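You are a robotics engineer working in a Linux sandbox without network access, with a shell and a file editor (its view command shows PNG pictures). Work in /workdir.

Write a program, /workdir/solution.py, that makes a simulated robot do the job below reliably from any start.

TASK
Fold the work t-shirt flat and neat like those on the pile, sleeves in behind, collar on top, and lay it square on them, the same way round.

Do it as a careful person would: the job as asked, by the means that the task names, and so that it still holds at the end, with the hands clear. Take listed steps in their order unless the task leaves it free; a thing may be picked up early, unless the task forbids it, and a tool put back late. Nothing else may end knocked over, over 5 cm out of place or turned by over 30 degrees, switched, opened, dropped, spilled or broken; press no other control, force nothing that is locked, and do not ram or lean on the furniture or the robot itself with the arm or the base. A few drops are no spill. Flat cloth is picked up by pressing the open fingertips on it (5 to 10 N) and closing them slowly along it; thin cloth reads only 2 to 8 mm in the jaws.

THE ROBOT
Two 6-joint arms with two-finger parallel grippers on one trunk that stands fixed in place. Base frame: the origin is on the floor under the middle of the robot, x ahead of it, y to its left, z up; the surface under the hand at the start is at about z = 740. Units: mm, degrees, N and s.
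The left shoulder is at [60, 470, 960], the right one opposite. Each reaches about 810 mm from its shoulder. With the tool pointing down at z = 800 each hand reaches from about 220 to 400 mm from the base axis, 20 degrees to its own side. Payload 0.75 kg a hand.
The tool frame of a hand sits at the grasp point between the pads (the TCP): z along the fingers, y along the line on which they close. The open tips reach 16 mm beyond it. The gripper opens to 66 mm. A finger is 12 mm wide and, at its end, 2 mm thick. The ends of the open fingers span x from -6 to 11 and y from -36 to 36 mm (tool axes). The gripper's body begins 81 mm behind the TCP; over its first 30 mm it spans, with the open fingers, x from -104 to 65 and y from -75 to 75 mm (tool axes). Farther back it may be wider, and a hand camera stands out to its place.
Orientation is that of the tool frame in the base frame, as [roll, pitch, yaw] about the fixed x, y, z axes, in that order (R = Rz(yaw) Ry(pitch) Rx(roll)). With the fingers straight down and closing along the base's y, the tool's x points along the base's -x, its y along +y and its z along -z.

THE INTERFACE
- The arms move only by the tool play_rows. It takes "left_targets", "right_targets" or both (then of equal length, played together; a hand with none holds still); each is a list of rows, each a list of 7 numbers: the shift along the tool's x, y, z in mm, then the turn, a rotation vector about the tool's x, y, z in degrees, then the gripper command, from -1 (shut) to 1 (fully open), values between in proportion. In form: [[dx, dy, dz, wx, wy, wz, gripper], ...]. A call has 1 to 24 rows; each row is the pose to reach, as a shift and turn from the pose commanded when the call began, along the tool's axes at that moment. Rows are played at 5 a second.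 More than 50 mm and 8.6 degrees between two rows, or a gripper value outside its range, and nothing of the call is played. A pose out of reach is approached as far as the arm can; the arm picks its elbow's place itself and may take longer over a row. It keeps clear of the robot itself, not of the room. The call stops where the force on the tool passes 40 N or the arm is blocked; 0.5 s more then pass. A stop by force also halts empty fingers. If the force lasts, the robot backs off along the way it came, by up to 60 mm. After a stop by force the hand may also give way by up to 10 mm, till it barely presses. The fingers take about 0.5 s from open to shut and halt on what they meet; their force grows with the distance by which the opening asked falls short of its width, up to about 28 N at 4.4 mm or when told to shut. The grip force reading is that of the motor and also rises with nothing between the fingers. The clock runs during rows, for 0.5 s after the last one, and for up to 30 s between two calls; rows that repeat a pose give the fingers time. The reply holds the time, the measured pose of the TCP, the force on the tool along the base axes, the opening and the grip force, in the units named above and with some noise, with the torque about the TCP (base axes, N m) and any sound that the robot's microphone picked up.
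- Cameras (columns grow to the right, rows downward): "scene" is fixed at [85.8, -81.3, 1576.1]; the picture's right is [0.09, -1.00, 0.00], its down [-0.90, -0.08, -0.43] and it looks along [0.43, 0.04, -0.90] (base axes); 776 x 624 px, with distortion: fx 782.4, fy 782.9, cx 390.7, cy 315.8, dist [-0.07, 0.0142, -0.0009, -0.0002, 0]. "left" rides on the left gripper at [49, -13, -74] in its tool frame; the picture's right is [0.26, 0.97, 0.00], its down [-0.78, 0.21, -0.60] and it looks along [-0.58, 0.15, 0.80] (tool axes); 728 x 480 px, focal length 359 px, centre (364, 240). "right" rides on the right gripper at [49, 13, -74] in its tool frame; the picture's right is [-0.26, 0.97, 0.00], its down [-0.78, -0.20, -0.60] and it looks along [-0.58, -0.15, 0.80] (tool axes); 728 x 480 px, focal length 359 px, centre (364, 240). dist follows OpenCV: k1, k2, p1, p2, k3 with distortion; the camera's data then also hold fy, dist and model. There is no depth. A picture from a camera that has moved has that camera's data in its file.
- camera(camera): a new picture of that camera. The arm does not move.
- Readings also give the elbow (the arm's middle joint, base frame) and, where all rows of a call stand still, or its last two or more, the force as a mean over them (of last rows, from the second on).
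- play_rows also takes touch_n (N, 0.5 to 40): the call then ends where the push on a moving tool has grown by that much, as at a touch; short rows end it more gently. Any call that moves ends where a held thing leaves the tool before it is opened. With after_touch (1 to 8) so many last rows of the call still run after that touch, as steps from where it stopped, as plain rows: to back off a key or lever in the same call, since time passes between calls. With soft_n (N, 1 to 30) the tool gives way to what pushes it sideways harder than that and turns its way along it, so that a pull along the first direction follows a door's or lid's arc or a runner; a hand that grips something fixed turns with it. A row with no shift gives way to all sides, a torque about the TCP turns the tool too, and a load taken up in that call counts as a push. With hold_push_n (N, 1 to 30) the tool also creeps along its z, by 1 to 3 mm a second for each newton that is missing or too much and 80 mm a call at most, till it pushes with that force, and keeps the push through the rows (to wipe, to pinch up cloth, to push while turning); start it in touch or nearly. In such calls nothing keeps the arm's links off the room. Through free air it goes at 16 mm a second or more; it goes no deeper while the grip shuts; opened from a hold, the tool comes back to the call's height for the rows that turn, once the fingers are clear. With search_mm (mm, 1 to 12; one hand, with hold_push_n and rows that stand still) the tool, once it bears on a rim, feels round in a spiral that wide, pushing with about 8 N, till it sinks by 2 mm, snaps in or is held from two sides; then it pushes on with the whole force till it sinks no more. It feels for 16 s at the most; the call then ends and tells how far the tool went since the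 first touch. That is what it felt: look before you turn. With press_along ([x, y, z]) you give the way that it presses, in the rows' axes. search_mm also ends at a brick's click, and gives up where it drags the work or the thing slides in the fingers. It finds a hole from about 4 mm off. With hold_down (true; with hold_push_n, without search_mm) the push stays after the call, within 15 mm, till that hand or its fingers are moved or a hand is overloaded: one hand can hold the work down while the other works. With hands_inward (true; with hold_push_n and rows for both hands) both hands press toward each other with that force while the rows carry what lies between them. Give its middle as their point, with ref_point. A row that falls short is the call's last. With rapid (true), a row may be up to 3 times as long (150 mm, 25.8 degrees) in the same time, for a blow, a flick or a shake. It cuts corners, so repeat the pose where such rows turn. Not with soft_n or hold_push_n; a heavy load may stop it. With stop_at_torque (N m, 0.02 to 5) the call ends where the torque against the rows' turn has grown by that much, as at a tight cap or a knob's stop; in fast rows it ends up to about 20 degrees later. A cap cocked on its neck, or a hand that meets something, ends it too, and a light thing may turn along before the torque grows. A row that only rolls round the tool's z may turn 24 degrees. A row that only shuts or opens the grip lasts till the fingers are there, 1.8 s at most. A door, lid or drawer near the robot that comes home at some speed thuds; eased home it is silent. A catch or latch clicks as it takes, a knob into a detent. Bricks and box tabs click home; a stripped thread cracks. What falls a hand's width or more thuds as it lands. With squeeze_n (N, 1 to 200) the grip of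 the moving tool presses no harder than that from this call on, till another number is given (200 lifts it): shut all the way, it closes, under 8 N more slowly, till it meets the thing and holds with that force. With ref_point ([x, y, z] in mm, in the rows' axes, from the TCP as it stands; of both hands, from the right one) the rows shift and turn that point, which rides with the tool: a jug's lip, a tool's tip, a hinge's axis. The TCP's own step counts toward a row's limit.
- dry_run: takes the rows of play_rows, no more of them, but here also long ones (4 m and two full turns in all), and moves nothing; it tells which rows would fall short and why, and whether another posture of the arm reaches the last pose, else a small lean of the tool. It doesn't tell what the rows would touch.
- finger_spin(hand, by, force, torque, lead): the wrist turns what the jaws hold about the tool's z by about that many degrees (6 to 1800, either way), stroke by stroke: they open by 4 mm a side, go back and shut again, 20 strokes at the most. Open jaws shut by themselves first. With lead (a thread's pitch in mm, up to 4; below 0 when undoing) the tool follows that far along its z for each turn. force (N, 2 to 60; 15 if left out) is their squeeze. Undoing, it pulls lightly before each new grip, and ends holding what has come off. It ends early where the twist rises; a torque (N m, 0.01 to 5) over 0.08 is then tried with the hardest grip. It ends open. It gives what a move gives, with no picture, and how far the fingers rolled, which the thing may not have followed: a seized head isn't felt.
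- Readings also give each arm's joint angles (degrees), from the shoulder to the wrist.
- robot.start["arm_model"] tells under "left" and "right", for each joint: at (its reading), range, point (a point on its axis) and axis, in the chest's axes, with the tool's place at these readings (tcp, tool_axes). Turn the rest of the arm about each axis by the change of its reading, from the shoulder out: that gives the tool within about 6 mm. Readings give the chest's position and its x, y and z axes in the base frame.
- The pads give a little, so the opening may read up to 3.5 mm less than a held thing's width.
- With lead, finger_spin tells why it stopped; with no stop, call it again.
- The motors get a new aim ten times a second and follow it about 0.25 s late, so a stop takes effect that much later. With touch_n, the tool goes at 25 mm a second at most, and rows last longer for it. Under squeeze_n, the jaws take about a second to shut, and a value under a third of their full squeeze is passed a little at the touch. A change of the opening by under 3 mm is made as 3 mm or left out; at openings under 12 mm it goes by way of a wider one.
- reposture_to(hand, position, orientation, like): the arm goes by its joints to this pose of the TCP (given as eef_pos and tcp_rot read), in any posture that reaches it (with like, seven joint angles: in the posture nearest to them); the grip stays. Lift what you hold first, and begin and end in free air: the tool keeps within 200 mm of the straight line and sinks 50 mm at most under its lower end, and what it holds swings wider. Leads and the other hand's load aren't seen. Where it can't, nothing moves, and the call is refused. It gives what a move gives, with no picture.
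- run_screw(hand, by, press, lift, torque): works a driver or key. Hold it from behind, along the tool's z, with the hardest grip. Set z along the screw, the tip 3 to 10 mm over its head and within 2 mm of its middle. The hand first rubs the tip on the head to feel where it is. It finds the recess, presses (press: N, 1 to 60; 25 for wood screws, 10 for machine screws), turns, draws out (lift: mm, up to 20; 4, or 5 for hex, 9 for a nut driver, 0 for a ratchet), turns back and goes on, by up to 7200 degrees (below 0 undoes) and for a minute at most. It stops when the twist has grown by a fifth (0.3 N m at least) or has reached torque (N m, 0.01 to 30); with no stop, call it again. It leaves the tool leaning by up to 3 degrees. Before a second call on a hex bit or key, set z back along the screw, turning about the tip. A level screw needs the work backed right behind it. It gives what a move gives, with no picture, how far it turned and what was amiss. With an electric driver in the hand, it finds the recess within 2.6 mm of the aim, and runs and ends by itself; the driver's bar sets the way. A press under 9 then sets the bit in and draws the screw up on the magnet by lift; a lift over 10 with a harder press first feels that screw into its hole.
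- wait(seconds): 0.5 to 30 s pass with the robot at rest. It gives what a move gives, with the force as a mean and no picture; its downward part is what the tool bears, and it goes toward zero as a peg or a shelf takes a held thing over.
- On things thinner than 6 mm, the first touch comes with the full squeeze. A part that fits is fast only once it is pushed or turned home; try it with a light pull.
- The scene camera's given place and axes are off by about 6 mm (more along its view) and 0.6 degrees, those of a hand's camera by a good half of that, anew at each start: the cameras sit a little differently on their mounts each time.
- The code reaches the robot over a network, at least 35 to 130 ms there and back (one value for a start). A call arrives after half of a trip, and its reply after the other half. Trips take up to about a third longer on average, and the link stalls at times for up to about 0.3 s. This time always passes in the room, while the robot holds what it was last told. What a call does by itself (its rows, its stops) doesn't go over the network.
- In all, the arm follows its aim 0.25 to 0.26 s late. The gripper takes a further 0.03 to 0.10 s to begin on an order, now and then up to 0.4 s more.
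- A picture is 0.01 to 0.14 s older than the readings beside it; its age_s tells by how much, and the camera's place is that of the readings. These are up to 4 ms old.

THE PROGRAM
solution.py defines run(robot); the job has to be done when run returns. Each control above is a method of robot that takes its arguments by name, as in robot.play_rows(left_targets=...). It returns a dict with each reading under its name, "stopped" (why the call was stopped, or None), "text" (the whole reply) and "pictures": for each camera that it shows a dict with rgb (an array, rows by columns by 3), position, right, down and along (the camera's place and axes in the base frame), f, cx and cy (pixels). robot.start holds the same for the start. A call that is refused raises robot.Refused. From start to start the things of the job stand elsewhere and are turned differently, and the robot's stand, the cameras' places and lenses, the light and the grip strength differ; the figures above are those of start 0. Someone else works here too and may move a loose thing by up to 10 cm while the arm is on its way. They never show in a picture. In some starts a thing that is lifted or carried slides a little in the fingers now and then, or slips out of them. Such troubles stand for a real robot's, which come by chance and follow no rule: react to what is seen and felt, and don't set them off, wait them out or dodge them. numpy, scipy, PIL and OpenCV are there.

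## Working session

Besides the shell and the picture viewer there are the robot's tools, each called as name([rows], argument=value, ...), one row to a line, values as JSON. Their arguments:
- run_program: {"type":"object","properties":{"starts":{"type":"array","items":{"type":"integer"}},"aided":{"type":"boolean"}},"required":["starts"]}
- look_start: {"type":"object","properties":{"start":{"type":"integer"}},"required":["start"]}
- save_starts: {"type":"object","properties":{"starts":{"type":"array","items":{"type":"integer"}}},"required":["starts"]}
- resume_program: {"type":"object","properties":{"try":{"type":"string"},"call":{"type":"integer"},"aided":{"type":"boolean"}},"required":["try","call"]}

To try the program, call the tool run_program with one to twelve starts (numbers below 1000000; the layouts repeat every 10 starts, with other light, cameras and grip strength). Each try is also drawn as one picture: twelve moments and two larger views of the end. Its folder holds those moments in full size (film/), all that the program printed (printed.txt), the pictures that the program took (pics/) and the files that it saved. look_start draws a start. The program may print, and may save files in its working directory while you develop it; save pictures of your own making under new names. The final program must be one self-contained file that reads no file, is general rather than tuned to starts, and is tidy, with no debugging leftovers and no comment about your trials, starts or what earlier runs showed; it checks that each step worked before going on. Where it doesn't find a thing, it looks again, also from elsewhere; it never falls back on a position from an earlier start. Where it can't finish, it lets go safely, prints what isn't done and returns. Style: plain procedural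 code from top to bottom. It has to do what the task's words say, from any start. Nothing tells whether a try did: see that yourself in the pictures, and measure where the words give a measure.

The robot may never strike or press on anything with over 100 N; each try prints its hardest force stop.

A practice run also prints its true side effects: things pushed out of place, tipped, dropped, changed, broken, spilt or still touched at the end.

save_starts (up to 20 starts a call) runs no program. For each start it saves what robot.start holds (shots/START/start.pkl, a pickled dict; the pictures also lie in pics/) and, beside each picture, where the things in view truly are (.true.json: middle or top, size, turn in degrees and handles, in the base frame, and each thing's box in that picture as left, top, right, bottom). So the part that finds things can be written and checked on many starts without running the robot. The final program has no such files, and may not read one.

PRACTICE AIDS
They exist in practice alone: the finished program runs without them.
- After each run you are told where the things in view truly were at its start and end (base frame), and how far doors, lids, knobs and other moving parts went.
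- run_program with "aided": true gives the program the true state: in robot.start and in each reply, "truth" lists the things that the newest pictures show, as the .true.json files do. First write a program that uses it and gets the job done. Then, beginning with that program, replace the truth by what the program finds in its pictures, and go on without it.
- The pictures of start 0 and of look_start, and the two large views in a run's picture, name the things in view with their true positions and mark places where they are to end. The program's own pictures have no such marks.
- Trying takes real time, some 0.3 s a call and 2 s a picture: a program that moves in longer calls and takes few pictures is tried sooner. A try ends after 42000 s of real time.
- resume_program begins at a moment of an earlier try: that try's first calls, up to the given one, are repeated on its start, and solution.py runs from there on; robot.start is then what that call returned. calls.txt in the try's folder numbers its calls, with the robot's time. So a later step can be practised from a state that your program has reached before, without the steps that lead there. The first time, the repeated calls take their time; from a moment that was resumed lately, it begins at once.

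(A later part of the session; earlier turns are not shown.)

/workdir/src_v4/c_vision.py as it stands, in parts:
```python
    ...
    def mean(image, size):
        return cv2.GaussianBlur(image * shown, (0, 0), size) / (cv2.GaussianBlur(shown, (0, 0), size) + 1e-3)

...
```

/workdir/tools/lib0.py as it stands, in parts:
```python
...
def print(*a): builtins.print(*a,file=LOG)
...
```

View /workdir/pics/m1.png

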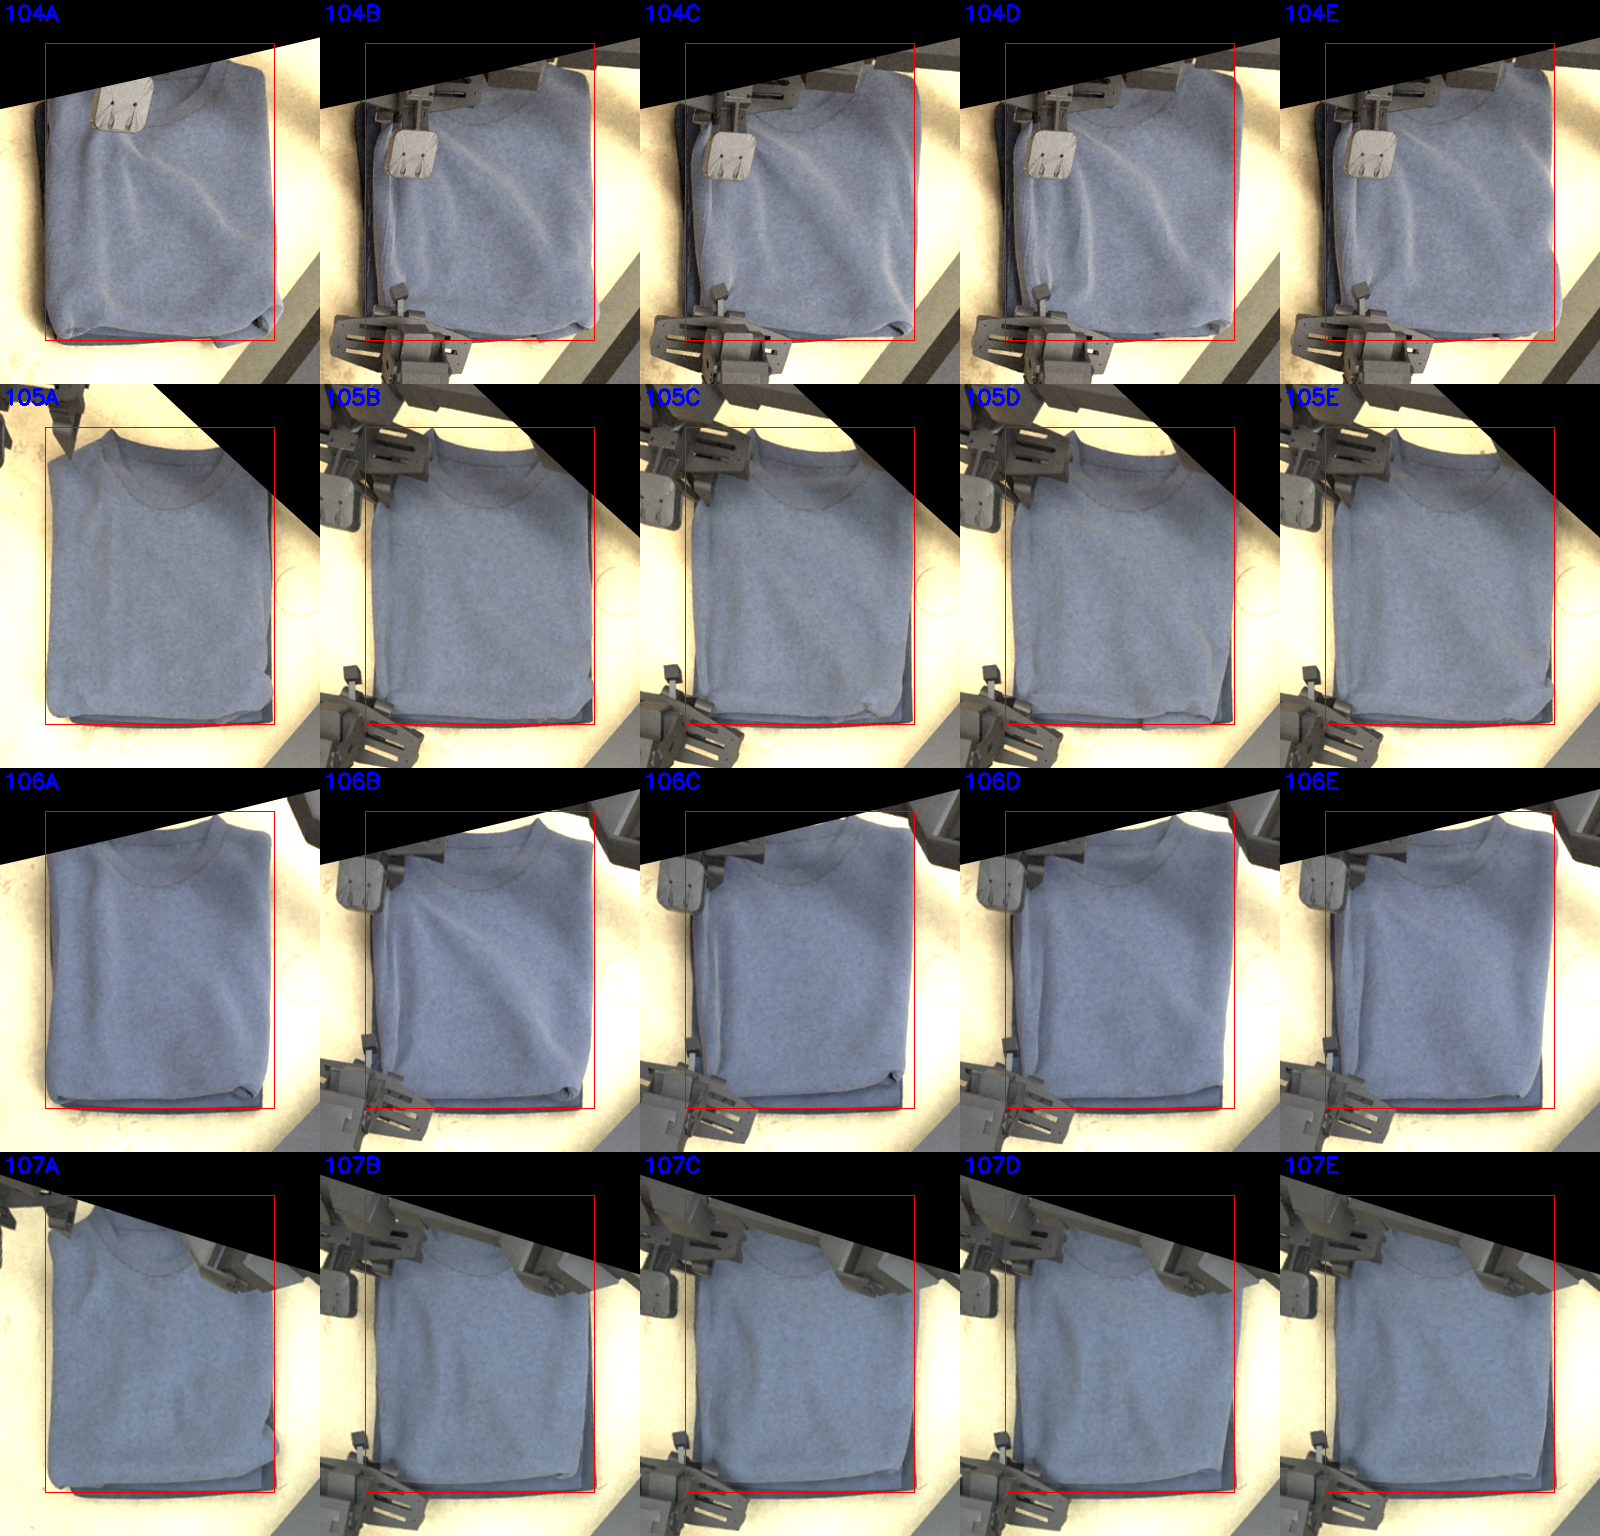

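View /workdir/pics/m.png

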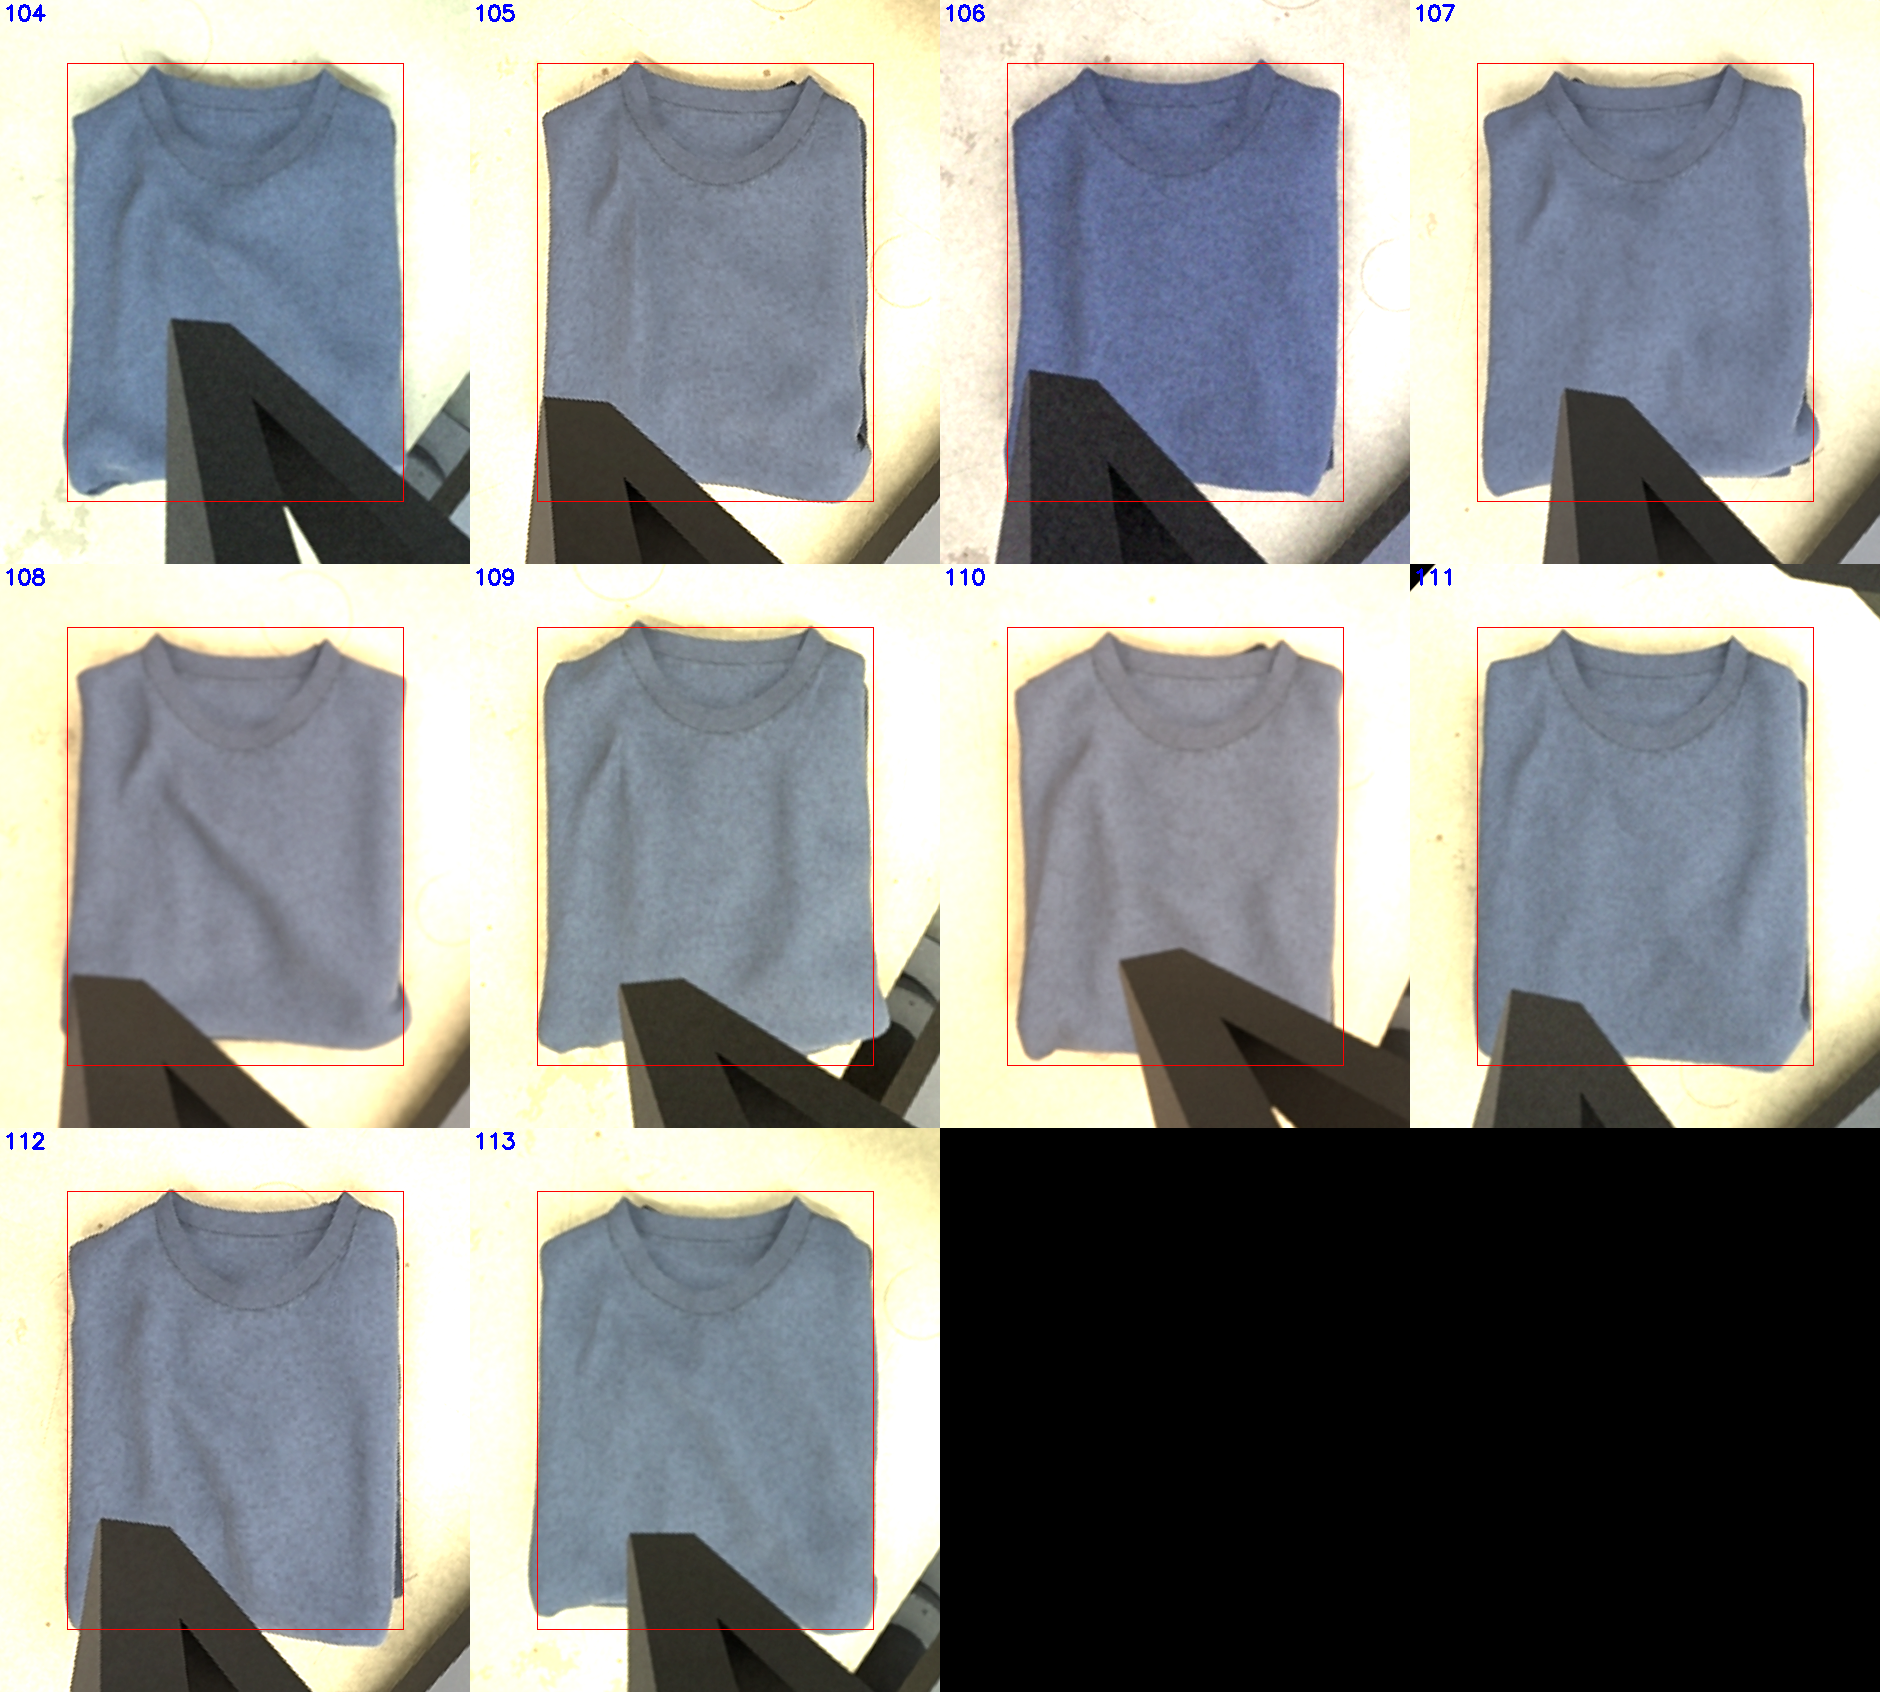

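View /workdir/pics/m2.png

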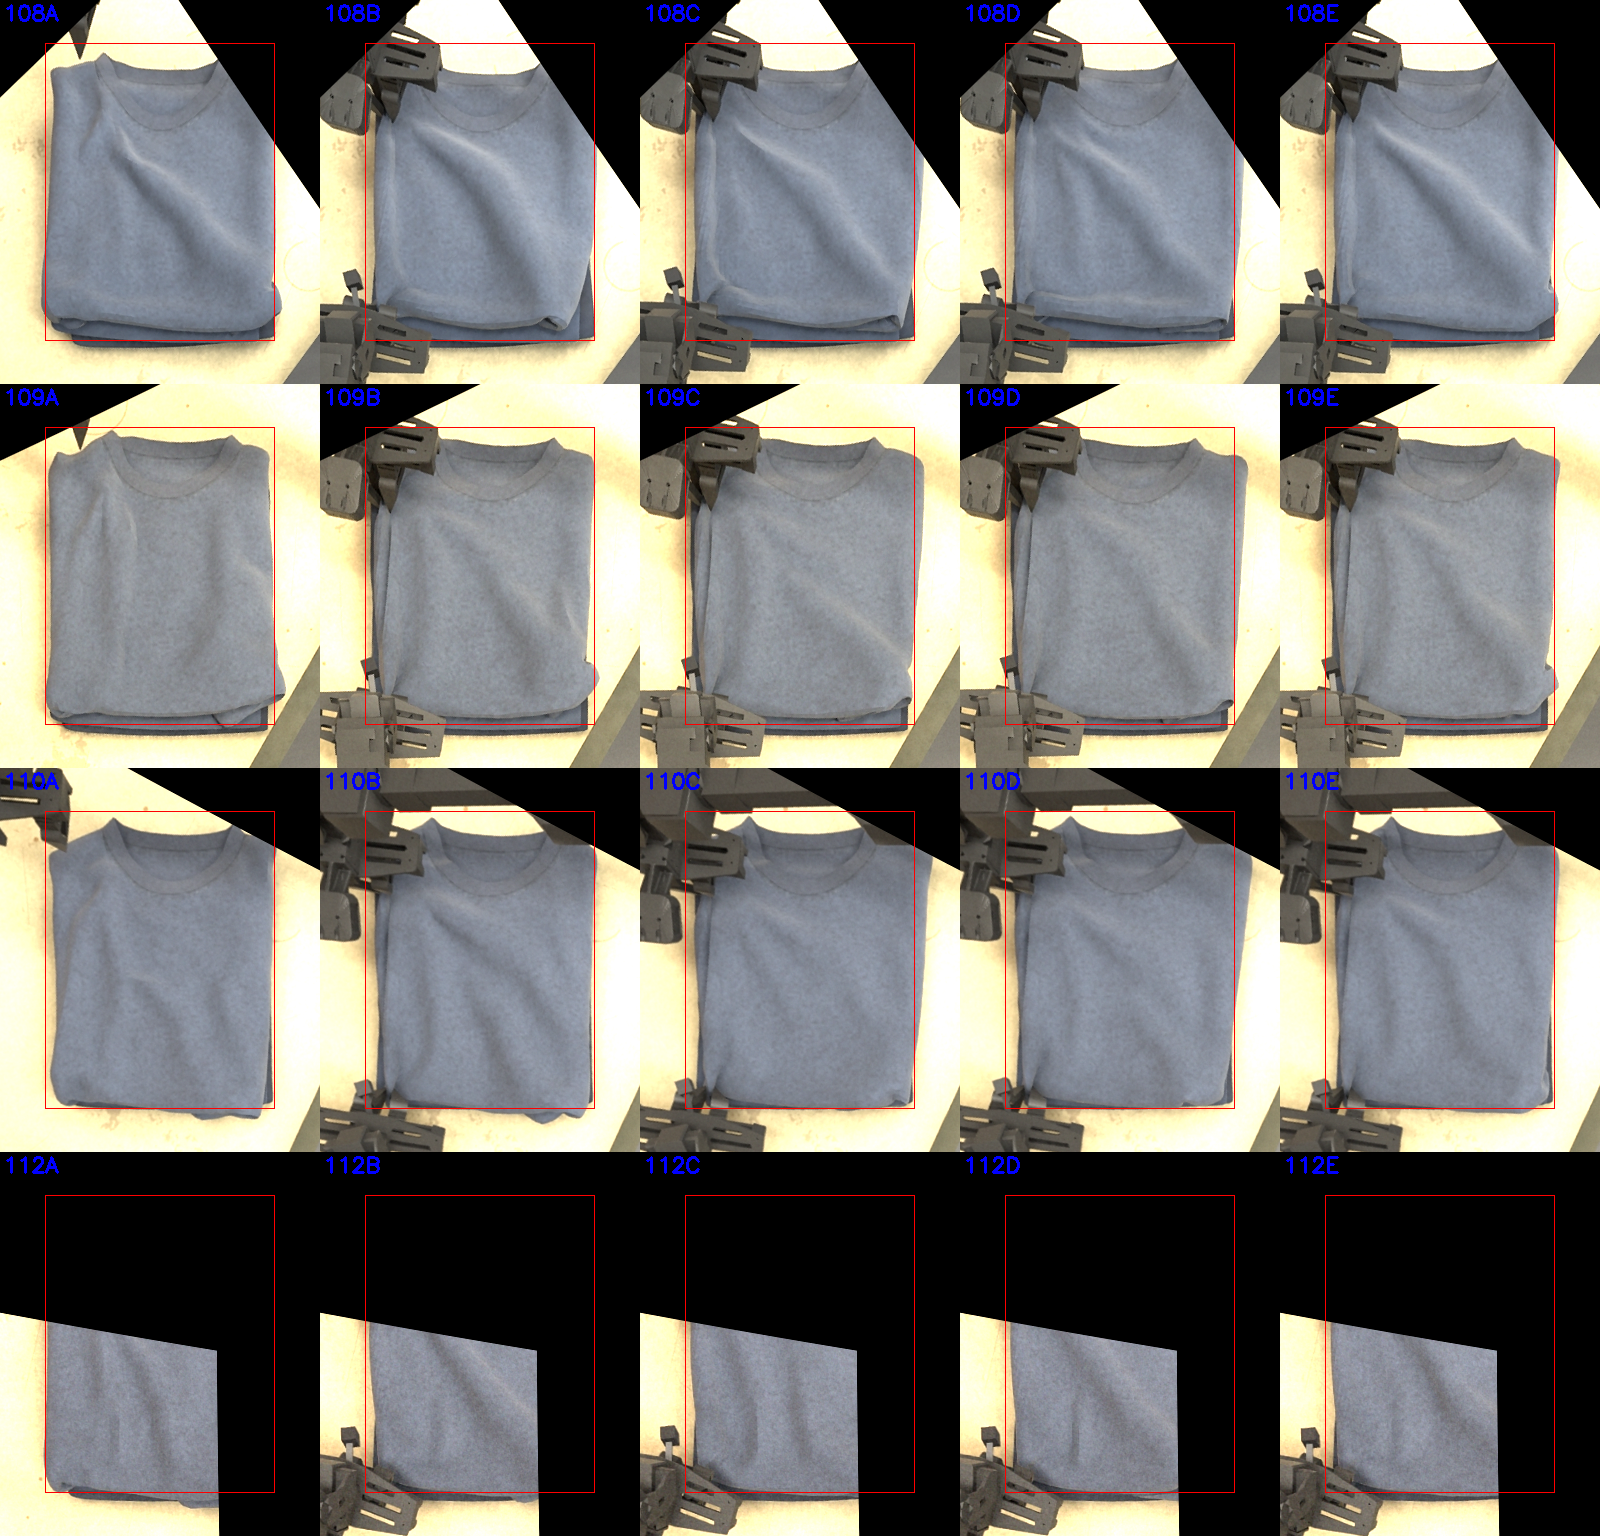

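```bash
cd /workdir && cat > /tmp/st.py <<'E'
import glob,re,numpy as np
np.set_printoptions(suppress=True,precision=0,linewidth=200)
D={}
for f in sorted(glob.glob('runs/058*/log.txt')):
    L=open(f).read().split('\n')
    for i,l in enumerate(L):
        if l.startswith('VARIANT'):
            r=L[i+1]; nums=[float(x) for x in re.findall(r'-?\d+\.?\d*',r)]
            D.setdefault(l.split()[1],[]).append(nums)
print('cols: FLu FLv RLu RLv RRu RRv FRu FRv neck u v, own x8, top')
for k in sorted(D):
    a=np.array(D[k]); print(k,a.mean(0)); print(' ',a.std(0))
E
python3 /tmp/st.py; grep -B6 -A4 STOP runs/058_start109/log.txt | cut -c1-200 | head -60;  grep -B6 -A4 STOP runs/058_start112/log.txt | cut -c1-200 | head -60
```

```text
cols: FLu FLv RLu RLv RRu RRv FRu FRv neck u v, own x8, top
A [ 138.  139. -178.  127. -172. -138.  155. -135.  168.   -6.  121.   59.   95.    0.   22.   66.   18.  -40.  828.]
  [ 8.  6.  5.  4. 18. 12.  8.  8.  4.  9. 11. 15. 18. 15. 17. 10. 12.  9.  5.]
B [ 148.  110. -183.  120. -176. -130.  150. -139.  165.   -5.  120.   65.   99.   -9.   24.   62.   19.  -31.  831.]
  [21. 20.  7.  5. 10.  8.  6.  6.  5.  8.  9. 14. 20. 17. 10. 12. 14. 14.  5.]
C [ 152.  107. -183.  120. -172. -130.  150. -148.  167.   -4.  120.   64.  121.  -31.   49.   50.   18.  -36.  829.]
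  [24. 24.  6.  4. 11.  8. 11. 10.  5.  9.  9. 13. 18. 25. 15. 15. 11. 12.  5.]
D [ 153.  106. -181.  121. -173. -131.  146. -153.  166.   -5.  120.   64.  120.  -37.   52.   43.   17.  -40.  830.]
  [24. 25.  6.  3. 10.  8.  8.  6.  4.  9.  9. 15. 16. 22. 16.  9. 12.  8.  5.]
E [ 148.  110. -181.  121. -166. -136.  149. -145.  166.   -5.  121.   64.  107.  -16.   41.   58.   18.  -41.  828.]
  [23. 20.  6.  3. 11. 12.  6.  7.  4.  8. 10. 14. 18. 16. 16.  7. 11.  9.  2.]
 #107 picture right
  TRUE pile [ 403. -319.  -62.] [ 416. -312.  -64.]
reading error right [ 1.8 -7.   0. ] [ 5.3  1.5 -3.8]
 #108 t189.3 r [ 285 -443  766   32    2   -5] err [-2  1  1] F [-2 -1  3] w 65.5 0.1
push [  55.8 -143.    90.    20. ] lag [-2.1  1.4  0.9]
 #109 t191.8 r [ 308 -444  769   36   17    4] err [10 25 -2] F [-7  1 12] w 65.8 1.3
STOP stopped in row 10 (right hand): the force on the tool passed its limit at 51 N (the readings are from after the stop); the commanded pose is now the measured one []
TROUBLE stopped in row 10 (right hand): the force on the tool passed its limit at 51 N (the readings are from after the stop); the commanded pose is now the measured one
 #110 t192.6 r [ 318 -419  810   36   17    4] err [  0   0 -43] F [-8  0 10] w 65.8 1.0
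STOP None ["right hand out of reach, approached as far as the arm can: row 1 (row 1: the arm can't take that pose from this posture; short by 42.0 mm and 0.0 degrees)"]
 #111 t193.4 r [ 318 -419  810   36   17    4] err [  0   0 -43] F [-4  0  7] w 65.8 0.7
STOP None ["right hand out of reach, approached as far as the arm can: row 1 (row 1: the arm can't take that pose from this posture; short by 43.0 mm and 0.0 degrees)"]
 #112 t194.1 r [ 318 -419  810   36   17    4] err [  0   0 -43] F [-1  0  2] w 65.8 1.0
STOP None ["right hand out of reach, approached as far as the arm can: row 1 (row 1: the arm can't take that pose from this posture; short by 43.0 mm and 0.0 degrees)"]
 #113 t196.8 r [ 318 -419  897   36   17    4] err [-7 -1 -4] F [ 0  0 -3] w 65.5 0.1
 #114 t200.2 l [ 380  260 1320  135   33  -22] err [-2  5 -1] F [-2  1 -7] w 66.1 0.0
 #114 t200.2 r [ 400 -420 1330 -160   38    6] err [-2 -2 -4] F [-3 -1 -7] w 65.5 0.0
 #115 picture scene
 #24 t41.4 l [278 253 791 -13   0  -1] err [ 5 -1  4] F [0 0 2] w 66.1 0.1
 #25 t42.8 l [273 254 754 -13   0  -1] err [ 6 -1  4] F [2 0 2] w 66.1 0.1
 #26 t43.5 l [273 254 752 -13   0  -1] err [ 6 -1  4] F [1 1 4] w 66.1 0.0
 #27 t44.3 l [273 254 749 -13   0  -1] err [ 6 -1  7] F [ 0  3 12] w 66.1 0.0
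pinch left miss [ 0.8 -0.2 -0.4]
 #28 t46.2 l [274 254 749 -13   0  -1] err [ 9 14  6] F [1 0 0] w 3.8 32.6
STOP stopped in row 7 (left hand): the force on the tool passed its limit at 41 N (the readings are from after the stop); the commanded pose is now the measured one []
 #29 t48.6 l [274 254 753 -13   0  -1] err [2 3 2] F [-1  3  4] w 3.8 33.3
 #30 t49.4 l [274 254 798 -13   0  -1] err [-2  4 -6] F [ 0  1 -2] w 3.8 32.5
 #31 t54.3 l [ 335  640 1480  -30   68   27] err [-4  8 -7] F [ 0 -2 -8] w 3.8 33.5
 #32 t59.5 l [320 -40 790 -60   0   0] err [ 3  8 -4] F [-4  8  0] w 3.5 33.3
```

```bash
cd /workdir && cat src/f_pile.py; sed -n 100,115p runs/058_start109/calls.txt | cut -c1-300; grep -n -E "^push|TRUE pile" runs/058_start109/log.txt | head -40
```

```text
# ---------------------------------------------------------------- sliding the pile
# Both hands must reach it for the last fold, so it is slid nearer, and back again afterwards.

GYRATION = 122.0

# Pushes square on a side of the pile, in its own frame: point of contact, direction, travel of its middle.
PUSHES = np.array([[*((along * way(side + 90) - way(side)) * PILE_HALF), side, travel]
                   for side in (0, 90, 180, -90) for along in (-0.66, -0.48, -0.3, -0.14, 0, 0.14, 0.3, 0.48, 0.66)
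                   for travel in (20, 35, 50, 70, 95, 125, 160, 200)])


def slid(pose, push, share=1.0):
    """The pile's pose after this share of a push."""
    travel = push[..., 3] * share
    turn = np.degrees(-turned(-push[..., 2], push[..., :2])[..., 1] * travel / GYRATION ** 2)
    chord = turned(push[..., 2] + turn / 2, [1, 0]) * (travel * np.sinc(turn / 360))[..., None]
    return at(placed(pose, chord), pose[..., 2] + turn)


def edge(poses, direction):
    """How far the pile extends in this direction."""
    return poses[..., :2] @ way(direction) + np.abs(turned(direction - poses[..., 2], [1, 0])) @ PILE_HALF


def can_push(poses, pushes, y_limit):
    """Whether the right hand has reach and room for the pushes, and it and the pile keep off the platform and the shirt."""
    limits = {180: max(-178, edge(state['home'], 180) + 8), 90: y_limit, -90: max(590, edge(state['home'], -90) + 50)}
    fine = True
    for share in (0, 0.5, 1):
        now = slid(poses, pushes, share)
        ahead = turned(now[..., 2] + pushes[..., 2], [1, 0])
        tip = placed(now, pushes[..., :2]) - (30 if share == 0 else 0) * ahead
        span = np.linalg.norm(tip - 4 * ahead - SHOULDER['right'][:2], axis=-1)
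        fine = fine & (span > 200) & (span < 588) & (tip[..., 0] > np.minimum(252 + 60 * ahead[..., 0], 275)) \
            & (tip[..., 1] > state['home'][1] - 320) & (tip[..., 1] < y_limit - 36 * np.abs(ahead[..., 0]) - 8)
        for direction, limit in limits.items():
            fine &= edge(now, direction) < np.maximum(limit, edge(poses, direction) + 3)
    return fine


def push_planner(good, y_limit):
    """A function that gives the best next push toward the good poses, by value iteration over a grid of poses."""
    low, step, shape = np.array([330.0, -540, -96]), np.array([10.0, 10, 4]), (25, 38, 38)
    grid = low + step * np.moveaxis(np.indices(shape), 0, -1).reshape(-1, 3)
    pushes = PUSHES[np.abs(slid(np.zeros(3), PUSHES)[:, 2]) < 62]
    cost, many = 1 + pushes[:, 3] / 400, 20.0

    def outcomes(poses, pushes):
        cell = np.rint((slid(poses, pushes) - low) / step).astype(int)
        fine = can_push(poses, pushes, y_limit) & ((cell >= 0) & (cell < shape)).all(-1)
        return np.where(fine, np.ravel_multi_index(np.moveaxis(cell, -1, 0), shape, mode='clip'), -1).astype(np.int32)

    moves, done = np.array([outcomes(grid, push) for push in pushes]), good(grid)
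    value = np.append(np.where(done, 0, many), np.inf)
    for _ in range(30):
        to_go = np.where(done, 0, np.minimum(many, np.min([c + value[m] for c, m in zip(cost, moves)], axis=0)))
        value[:-1] = gaussian_filter(to_go.reshape(shape), 0.95, mode='constant', cval=many).ravel()

    def best_push(pose, barred):
        total = cost + value[outcomes(pose, pushes)]
        for push in barred:
            total[np.linalg.norm(pushes[:, :2] - push[:2], axis=1) < 30] = np.inf
        if total.min() == np.inf:
            raise Trouble('there is no room to push the pile')
        return pushes[total.argmin()]

    return best_push


def push_pile(pose, push, slack):
    """Pushes the foot of the pile with both fingertips of the right hand, taking it to lie this much inside the
    pile's outline."""
    poses = slid(pose, push, np.linspace(0, 1, 7))
    tips, directions = placed(poses, push[:2]), poses[:, 2] + push[2]
    outs = np.array([azimuth('right', tip) for tip in tips])
    heads = directions + 360 * np.round((outs[3] - directions[3]) / 360)
    if np.abs(heads - outs).max() > 160:
        heads -= 180 * np.sign(heads[3] - outs[3])
    error, turn = np.zeros(3), np.zeros(3)

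    def tips_at(i, beyond, height):
        for tilt in (18, 13, 8, 4, 0):
            lean = tilt * way(directions[i])
            p = at(tips[i] + beyond * way(directions[i]), TABLE + height) - TIP * pointing(lean) - error
            if reaches('right', p, lean) and clears(p, heads[i], lean):
                break
        return goal(p, heads[i] - turn[2], lean + [turn[1], -turn[0]], 1)

    move(rapid=True, right=[tips_at(0, -30, 220)])
    move(right=[tips_at(0, -30, 160), goal(), goal()])
    error, turn = reading_error('right')
    for gap in (30, 55):
        move(right=[tips_at(0, -gap, 70), tips_at(0, -gap, 35), tips_at(0, -gap, 10), goal()])
        if measured('right')[2] - aim('right')[2] < 10:
            break
    else:
        raise Trouble('the fingers found no room beside the pile')
    note('push', push, 'lag', measured('right') - aim('right'))  #D
    slack -= 1.5 * (measured('right') - aim('right'))[:2] @ way(directions[0])
    move(step=25, right=[tips_at(i, slack - 6, 10) for i in range(6)] + [tips_at(6, slack, 10), goal(), tips_at(6, -30, 14)])
    move(right=[tips_at(6, -35, 140)])


def see_pile(expected=None):
    """Finds the pile, looking from other places too if need be. Gives the views."""
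    for aside in ((0, 0, 0), (30, 70, -30), (-20, -70, -30)):
        views = look(HANDS, aside)
        pose, score = fit_pile(views, *state['shape'], expected)
        note('pile', pose, score)  #D
        if score > 0.4:
            state['pile'] = pose
            return views
    raise Trouble('the pile was not found')


def slide_pile(good, y_limit):
    """Pushes the pile, keeping it right of y_limit, until good(its pose). What a push misses by, the next one
    on that side makes up for."""
    best_push = None if good(state['pile']) else push_planner(good, y_limit)
    slack, twist, barred = Counter(), Counter(), []
    for _ in range(30):
        if good(state['pile']):
            return
        push = best_push(state['pile'], barred)
        side, expected = push[2], slid(state['pile'], push)
        try:
            push_pile(state['pile'] + [0, 0, twist[side]], push, slack[side])
        except Trouble as trouble:
            note('TROUBLE', trouble)  #D
            barred.append(push)
            shift(['right'], [0, 0, 130])
            see_pile(state['pile'])
            continue
        note('pile expected', expected, 'slack', slack[push[2]])  #D
        see_pile(expected)
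        short = (placed(expected, push[:2]) - placed(state['pile'], push[:2])) @ way(expected[2] + side)
        slack[side] = np.clip(slack[side] + 0.5 * short, -12, 25)
        twist[side] = np.clip(twist[side] + 0.6 * (expected[2] - state['pile'][2]), -7, 7)
        barred = []
    if not good(state['pile']):
        raise Trouble('the pile did not slide to its place')


def out_of_the_way(poses):
    return (edge(poses, 90) < -165) & (poses[..., 0] < max(465, state['home'][0] + 15))


def within_reach(poses):
    """Whether both hands can lay the last fold on a pile that lies so."""
    turning, end = placed(poses, [-147, -110]), placed(poses, [-162, 131])
    return (np.linalg.norm(turning - SHOULDER['left'][:2], axis=-1) < 786) & (turning[..., 0] > 252) \
        & (np.linalg.norm(end - SHOULDER['left'][:2], axis=-1) < 744) & (poses[..., 0] < 472)


def back_home(poses):
    home = state['home']
    return (np.linalg.norm(poses[..., :2] - home[:2], axis=-1) < 26) & (np.abs(poses[..., 2] - home[2]) < 16)
100 177.3 s play_rows
101 181.5 s play_rows
102 181.6 s camera
103 181.7 s camera
104 182.2 s camera
105 185.6 s play_rows
106 186.9 s play_rows
107 187.0 s camera
108 189.3 s play_rows
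109 191.8 s play_rows
110 192.6 s play_rows
111 193.4 s play_rows
112 194.1 s play_rows
113 196.8 s play_rows
114 200.2 s play_rows
115 200.2 s camera
46:  TRUE pile [ 458. -433.  -13.] [ 455. -424.  -10.]
110:  TRUE pile [ 458. -433.  -13.] [ 455. -424.  -10.]
145:  TRUE pile [ 458. -433.  -13.] [ 455. -424.  -10.]
149:  TRUE pile [ 458. -433.  -13.] [ 455. -424.  -10.]
152:push [-122.8 -143.    90.    70. ] lag [ 3.4  3.9 -0.5]
166:  TRUE pile [ 473. -392.  -44.] [ 483. -391.  -44.]
169:push [186.  -68.6 180.   95. ] lag [-0.5  3.1 -1.5]
183:  TRUE pile [ 403. -319.  -62.] [ 416. -312.  -64.]
186:push [  55.8 -143.    90.    20. ] lag [-2.1  1.4  0.9]
223:  TRUE pile [ 415. -313.  -60.] [ 426. -306.  -61.]
234:  TRUE pile [ 415. -313.  -60.] [ 426. -306.  -61.]
```

```bash
cd /workdir && cat src/a_head.py src/b_motion.py src/e_hands.py
```

```text
"""Folds the t-shirt like those on the pile and lays it on them. Units: mm and degrees, base frame."""
import re
from collections import Counter
from contextlib import suppress

import cv2
import numpy as np
from scipy.ndimage import gaussian_filter
from scipy.optimize import least_squares
from scipy.spatial.transform import Rotation

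TABLE = 740.0
PILE_TOP = 779.0
SHIRT_TOP = 792.0
SHOULDER = {'left': np.array([60.0, 470, 960]), 'right': np.array([60.0, -470, 960])}
HANDS = ('left', 'right')
ATTEMPTS = 10

state = {}


class Trouble(Exception):
    """A step did not work. The reason may be followed by the remedies to try, one for each time that it occurs."""


# ---------------------------------------------------------------- plane geometry

def way(deg):
    return np.array([np.cos(np.radians(deg)), np.sin(np.radians(deg))])


def bearing(v):
    return np.degrees(np.arctan2(v[1], v[0]))


def wrap(deg):
    return (deg + 180) % 360 - 180


def turned(deg, r):
    r = np.asarray(r, float)
    c, s = np.cos(np.radians(deg)), np.sin(np.radians(deg))
    return np.stack([c * r[..., 0] - s * r[..., 1], s * r[..., 0] + c * r[..., 1]], -1)


def placed(pose, r):
    """Point r of a thing whose pose is (x, y, turn)."""
    return pose[..., :2] + turned(pose[..., 2], r)


def relative(pose, p):
    return turned(-pose[2], np.asarray(p, float) - pose[:2])


def at(xy, z):
    xy = np.asarray(xy, float)
    return np.concatenate([xy, np.broadcast_to(z, xy.shape[:-1])[..., None]], -1)


# ---------------------------------------------------------------- moving the hands
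# A hand's aim is [x, y, z, head, lean x, lean y, grip]: the jaws close across the heading, and the
# fingertips lean away from straight down by the lean vector.

TIP = 16.0
HAND_POINTS = np.array([[x, y, z] for x in (-104, 0, 68) for y in (-75, 0, 75) for z in (-81, -96, -111)]
                       + [[-135, 0, -125], [75, 0, -65], [45, 0, -170], [0, 45, -170], [0, -45, -170]], float)


def azimuth(hand, p):
    return bearing(np.asarray(p[:2]) - SHOULDER[hand][:2])


def tool_axes(head, lean):
    turn = Rotation.from_rotvec([lean[1], -lean[0], 0], degrees=True) * Rotation.from_euler('z', head, degrees=True)
    return turn.as_matrix() * [-1, 1, -1]


def pointing(lean):
    tilt = np.radians(np.hypot(*lean))
    return np.append(np.radians(lean) * np.sinc(tilt / np.pi), -np.cos(tilt))


def reaches(hand, p, lean):
    """Whether the arm's links and joint ranges allow this pose."""
    upper, fore = 305.8, 300.0
    wrist = p - 200 * pointing(lean) - SHOULDER[hand]
    out, span = np.hypot(*wrist[:2]), np.linalg.norm(wrist)
    if not 150 < span < 597 or out < 60:
        return False
    rise = np.arctan2(wrist[2], out) + np.arccos((upper ** 2 + span ** 2 - fore ** 2) / (2 * upper * span))
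    forearm = (wrist - upper * np.append(wrist[:2] / out * np.cos(rise), np.sin(rise))) / fore
    return 10.5 < np.degrees(rise) < 170 and forearm @ pointing(lean) > np.cos(np.radians(119))


def clears(p, head, lean):
    """Whether the hand's body stays off the table and off the platform that the arms stand on."""
    body = p + HAND_POINTS @ tool_axes(head, lean).T
    return body[:, 2].min() > TABLE + 15 and ((body[:, 0] > 188) | (body[:, 2] > 848)).all()


def least_lean(hand, p, lean):
    """The lean, with as much added outward as the reach to p needs."""
    out = way(azimuth(hand, p))
    for extra in range(125):
        if reaches(hand, p, lean + extra * out):
            return lean + extra * out
    raise Trouble(f'the {hand} hand cannot reach {np.round(p)}')


def measured(hand):
    return np.array(state['reply'][hand + '_eef_pos'], float)


def width(hand):
    return state['reply'][hand + '_grip_width']


def aim(hand):
    return state[hand][:3].copy()


def adopt_reading(hand, grip):
    """Takes the measured pose for the aim."""
    p = measured(hand)
    axes = Rotation.from_euler('xyz', state['reply'][hand + '_tcp_rot'], degrees=True).as_matrix()
    z = axes[:, 2]
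    lean = way(bearing(z)) * np.degrees(np.arctan2(np.hypot(*z[:2]), -z[2]))
    x = Rotation.from_rotvec([-lean[1], lean[0], 0], degrees=True).apply(-axes[:, 0])
    state[hand] = np.array([*p, azimuth(hand, p) + wrap(bearing(x) - azimuth(hand, p)), *lean, grip])


def goal(p=None, head=None, lean=None, grip=None):
    """A waypoint. What is left out stays; a plain number as lean means away from the shoulder."""
    return p, head, lean, grip


def tips_to(hand, p, head):
    """The waypoint that brings the fingertips to p, as upright as the reach allows."""
    p = np.asarray(p, float)
    lean = 90 * way(azimuth(hand, p)) * (np.linalg.norm(p - SHOULDER[hand]) > 600)
    for _ in range(3):
        lean = least_lean(hand, p - TIP * pointing(lean), np.zeros(2))
    return goal(p - TIP * pointing(lean), head, lean)


def within_range(hand, pose):
    out = azimuth(hand, pose)
    return np.array([*pose[:3], np.clip(pose[3], out - 171, out + 171), *least_lean(hand, pose[:3], pose[4:6]), pose[6]])


def next_aim(hand, last, waypoint):
    p, head, lean, grip = waypoint
    new = last.copy()
    if p is not None:
        arm = p - SHOULDER[hand]
        new[:3] = SHOULDER[hand] + arm * min(1, 792 / np.linalg.norm(arm))
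    if head is not None:
        new[3] = head
    if lean is not None:
        new[4:6] = lean * way(azimuth(hand, new)) if np.isscalar(lean) else lean
    if grip is not None:
        new[6] = grip
    return within_range(hand, new)


def rows_between(starts, ends, step, turn):
    """Equally many aims for each hand, no farther apart than a row may be."""
    count = 1
    while True:
        rows, excess = {}, 0
        for hand in starts:
            rows[hand] = np.linspace(starts[hand], ends[hand], count + 1)
            for row in rows[hand][1:-1]:
                row[:] = within_range(hand, row)
            change = np.diff(rows[hand], axis=0)
            turns = Rotation.from_matrix([tool_axes(row[3], row[4:6]) for row in rows[hand]])
            angle = np.degrees((turns[:-1].inv() * turns[1:]).magnitude().max())
            limit = turn if change[:, [0, 1, 2, 4, 5]].any() else 23
            excess = max(excess, np.linalg.norm(change[:, :3], axis=1).max() / step,
                         np.abs(change[:, 3]).max() / 30, angle / limit)
        if excess <= 1:
            return {hand: list(rows[hand][1:]) for hand in rows}
        if count > 200:
            raise Trouble('no smooth way to the pose')
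        count = max(count + 1, int(count * min(excess, 4)))


def play(rows, rapid):
    """Plays the rows. Gives None, or how many were played where the last of these fell short."""
    targets = {}
    for hand in rows:
        axes = tool_axes(state[hand][3], state[hand][4:6])
        targets[hand + '_targets'] = [
            [*(axes.T @ (row[:3] - aim(hand))).tolist(),
             *Rotation.from_matrix(axes.T @ tool_axes(row[3], row[4:6])).as_rotvec(degrees=True).tolist(),
             float(row[6])] for row in rows[hand]]
    try:
        reply = state['reply'] = state['robot'].play_rows(**targets, rapid=rapid)
    except state['robot'].Refused as refusal:
        raise Trouble(f'a move was refused: {refusal}')
    short = re.search(r'out of reach.*?row (\d+)', reply['text'])
    for hand in rows:
        state[hand] = rows[hand][int(short[1]) - 1 if short else -1].copy()
    trace_move(rows)  #D
    for hand in rows:
        if reply['stopped'] or f'{hand} hand out of reach' in reply['text']:
            adopt_reading(hand, state[hand][6])
    if reply['stopped']:
        raise Trouble(reply['stopped'])
    return short and int(short[1])


def move(step=45, rapid=False, **ways):
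    """Takes the hands (left=, right=) together through their lists of waypoints. A row that falls short is passed by."""
    limits = (85, 17) if rapid else (step, 8)
    last = {hand: state[hand] for hand in ways}
    rows = {hand: [] for hand in ways}
    for i in range(max(map(len, ways.values()))):
        new = {hand: next_aim(hand, last[hand], ways[hand][i] if i < len(ways[hand]) else goal()) for hand in ways}
        for hand, part in rows_between(last, new, *limits).items():
            rows[hand] += part
        last = new
    misses = 0
    while any(map(len, rows.values())):
        played = play({hand: rows[hand][:24] for hand in rows}, rapid)
        rows = {hand: rows[hand][played or 24:] for hand in rows}
        if played and any(map(len, rows.values())):
            joint = rows_between({hand: state[hand] for hand in rows}, {hand: rows[hand][:2][-1] for hand in rows}, *limits)
            rows = {hand: joint[hand] + rows[hand][2:] for hand in rows}
            misses += 1
        if misses > 5:
            break
    if any(np.linalg.norm(aim(hand) - last[hand][:3]) > 25 for hand in ways):
        raise Trouble('a pose was out of reach')


def shift(hands, by):
    move(**{hand: [goal(aim(hand) + by)] for hand in hands})


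def upward_force(hand):
    return state['reply'][hand + '_ft_force'][2]


def press(free):
    """Lowers the hands till each pushes some 8 N more than it read in free air. An arm is softer farther out."""
    for _ in range(7):
        ways = {}
        for hand in free:
            missing = 8.5 - (upward_force(hand) - free[hand])
            softness = (np.linalg.norm((aim(hand) - SHOULDER[hand])[:2]) / 560) ** 2
            if missing < -8 or missing > 3 and measured(hand)[2] - aim(hand)[2] < 22:
                ways[hand] = [goal(aim(hand) - [0, 0, np.sign(missing) * np.clip(abs(missing) * softness, 2.5, 9)])]
        if not ways:
            return
        move(**ways)


def shut(hands):
    """Closes the fingers slowly. The slight rocking keeps a row from waiting on jaws that cloth has halted."""
    poses = {hand: state[hand].copy() for hand in hands}
    for _ in range(5):
        ways = {}
        for hand, pose in poses.items():
            grips = [*np.linspace(min(1, width(hand) / 33 - 1), -1, 7)[1:], -1, -1, -1]
            ways[hand] = [goal(pose[:3] + at(1.2 * (-1) ** i * way(pose[3]), 0), pose[3], pose[4:6], grip)
                          for i, grip in enumerate(grips)]
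        try:
            return move(**ways)
        except Trouble as trouble:
            for hand in hands:
                poses[hand][2] += 4 if 'force' in str(trouble) and hand in str(trouble) else 0
    raise Trouble('the fingers did not close')


def holds(hand):
    return state[hand][6] < -0.9 and width(hand) > 0.6


def check_hold(hands):
    for hand in hands:
        if not holds(hand):
            raise Trouble(f'the {hand} hand holds no cloth')


def release(hands, up=120):
    steps = ((1.5, -0.3), (3, 0.3), (12, 0.3), (up, 1))
    move(**{hand: [goal(aim(hand) + [0, 0, rise], grip=grip) for rise, grip in steps] for hand in hands})



# ---------------------------------------------------------------- looking and pinching

# From here a hand, rolled right round, looks down on the table and leaves the scene camera's view free.
LOOKOUT = {'left': (np.array([380.0, 260, 1320]), 168, 40), 'right': (np.array([400.0, -420, 1330]), -168, 38)}
CAMERA = {'left': np.array([49, -13, -74]), 'right': np.array([49, 13, -74])}


def look(hands, aside=(0, 0, 0)):
    """Views of the table from the scene camera and from these empty hands."""
    move(rapid=True, **{hand: [goal(p + aside, azimuth(hand, p + aside) + roll, lean, 1), goal(), goal()]
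                        for hand, (p, roll, lean) in LOOKOUT.items() if hand in hands})
    return [view for view in map(take_view, ('scene', *hands)) if view]


def reading_error(hand):
    """How far the fingertips are shifted and turned from where they are read, as the hand's camera tells.
    The hand rises where the camera sees too little of the table."""
    for _ in range(3):
        if take_view(hand):
            break
        note('no registration', hand)  #D
        move(**{hand: [goal(aim(hand) + [0, 0, 80]), goal(), goal()]})
    turn, shift = np.split(state['change'][hand], 2)
    to_tips = tool_axes(state[hand][3], state[hand][4:6]) @ ([0, 0, TIP] - CAMERA[hand])
    error = (shift + Rotation.from_rotvec(turn, degrees=True).apply(to_tips) - to_tips) * [1, 1, 0]
    note('reading error', hand, error, turn)  #D
    return error, turn


def pinch_pose(hand, xy, heading, level=TABLE, slant=0):
    """The pose nearest to this heading and slant in which both fingertips get to the place, or None."""
    if lookup(state['room'], xy) < 48 or level < PILE_TOP and (np.abs(relative(state['pile'], xy)) < PILE_HALF + 32).all():
        return None
    out = azimuth(hand, xy)
    for cost in range(0, 100, 3):
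        for swing in range(-cost, cost + 1, 3):
            for tilt in {slant + cost - abs(swing), slant - cost + abs(swing)}:
                head = out + wrap(heading + swing - out)
                lean = tilt * way(head)
                p = at(xy, level) - TIP * pointing(lean)
                if abs(tilt) <= 42 and abs(head - out) < 165 and reaches(hand, p + at(8 * way(out), 0), lean) \
                        and reaches(hand, p + [0, 0, 50], lean) and clears(p, head, lean):
                    return p, head, lean
    return None


def pinch(poses, opening=1, lift=45):
    """Presses the open fingertips on the cloth at the given poses, closes them and lifts a little."""
    move(rapid=True, **{hand: [goal(p + [0, 0, 200], head, lean, opening)] for hand, (p, head, lean) in poses.items()})
    move(**{hand: [goal(p + [0, 0, 150], lean=lean), goal(), goal()] for hand, (p, _, lean) in poses.items()})
    places, ways = {}, {}
    for hand, (p, head, lean) in poses.items():
        error, turn = reading_error(hand)
        places[hand] = p - error
        ways[hand] = [goal(p - error + [0, 0, rise], head - turn[2], lean + [turn[1], -turn[0]]) for rise in (70, 35, 35)]
    move(**ways)
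    free = {hand: upward_force(hand) for hand in poses}
    with suppress(Trouble):
        move(**{hand: [goal(p + aim(hand) - measured(hand) + [0, 0, rise]) for rise in (22, 12, 6, 2)]
                for hand, p in places.items()})
    press(free)
    for hand in poses:  #D
        note('pinch', hand, 'miss', measured(hand) - places[hand])  #D
    shut(poses)
    shift(poses, [0, 0, lift])
    check_hold(poses)
```

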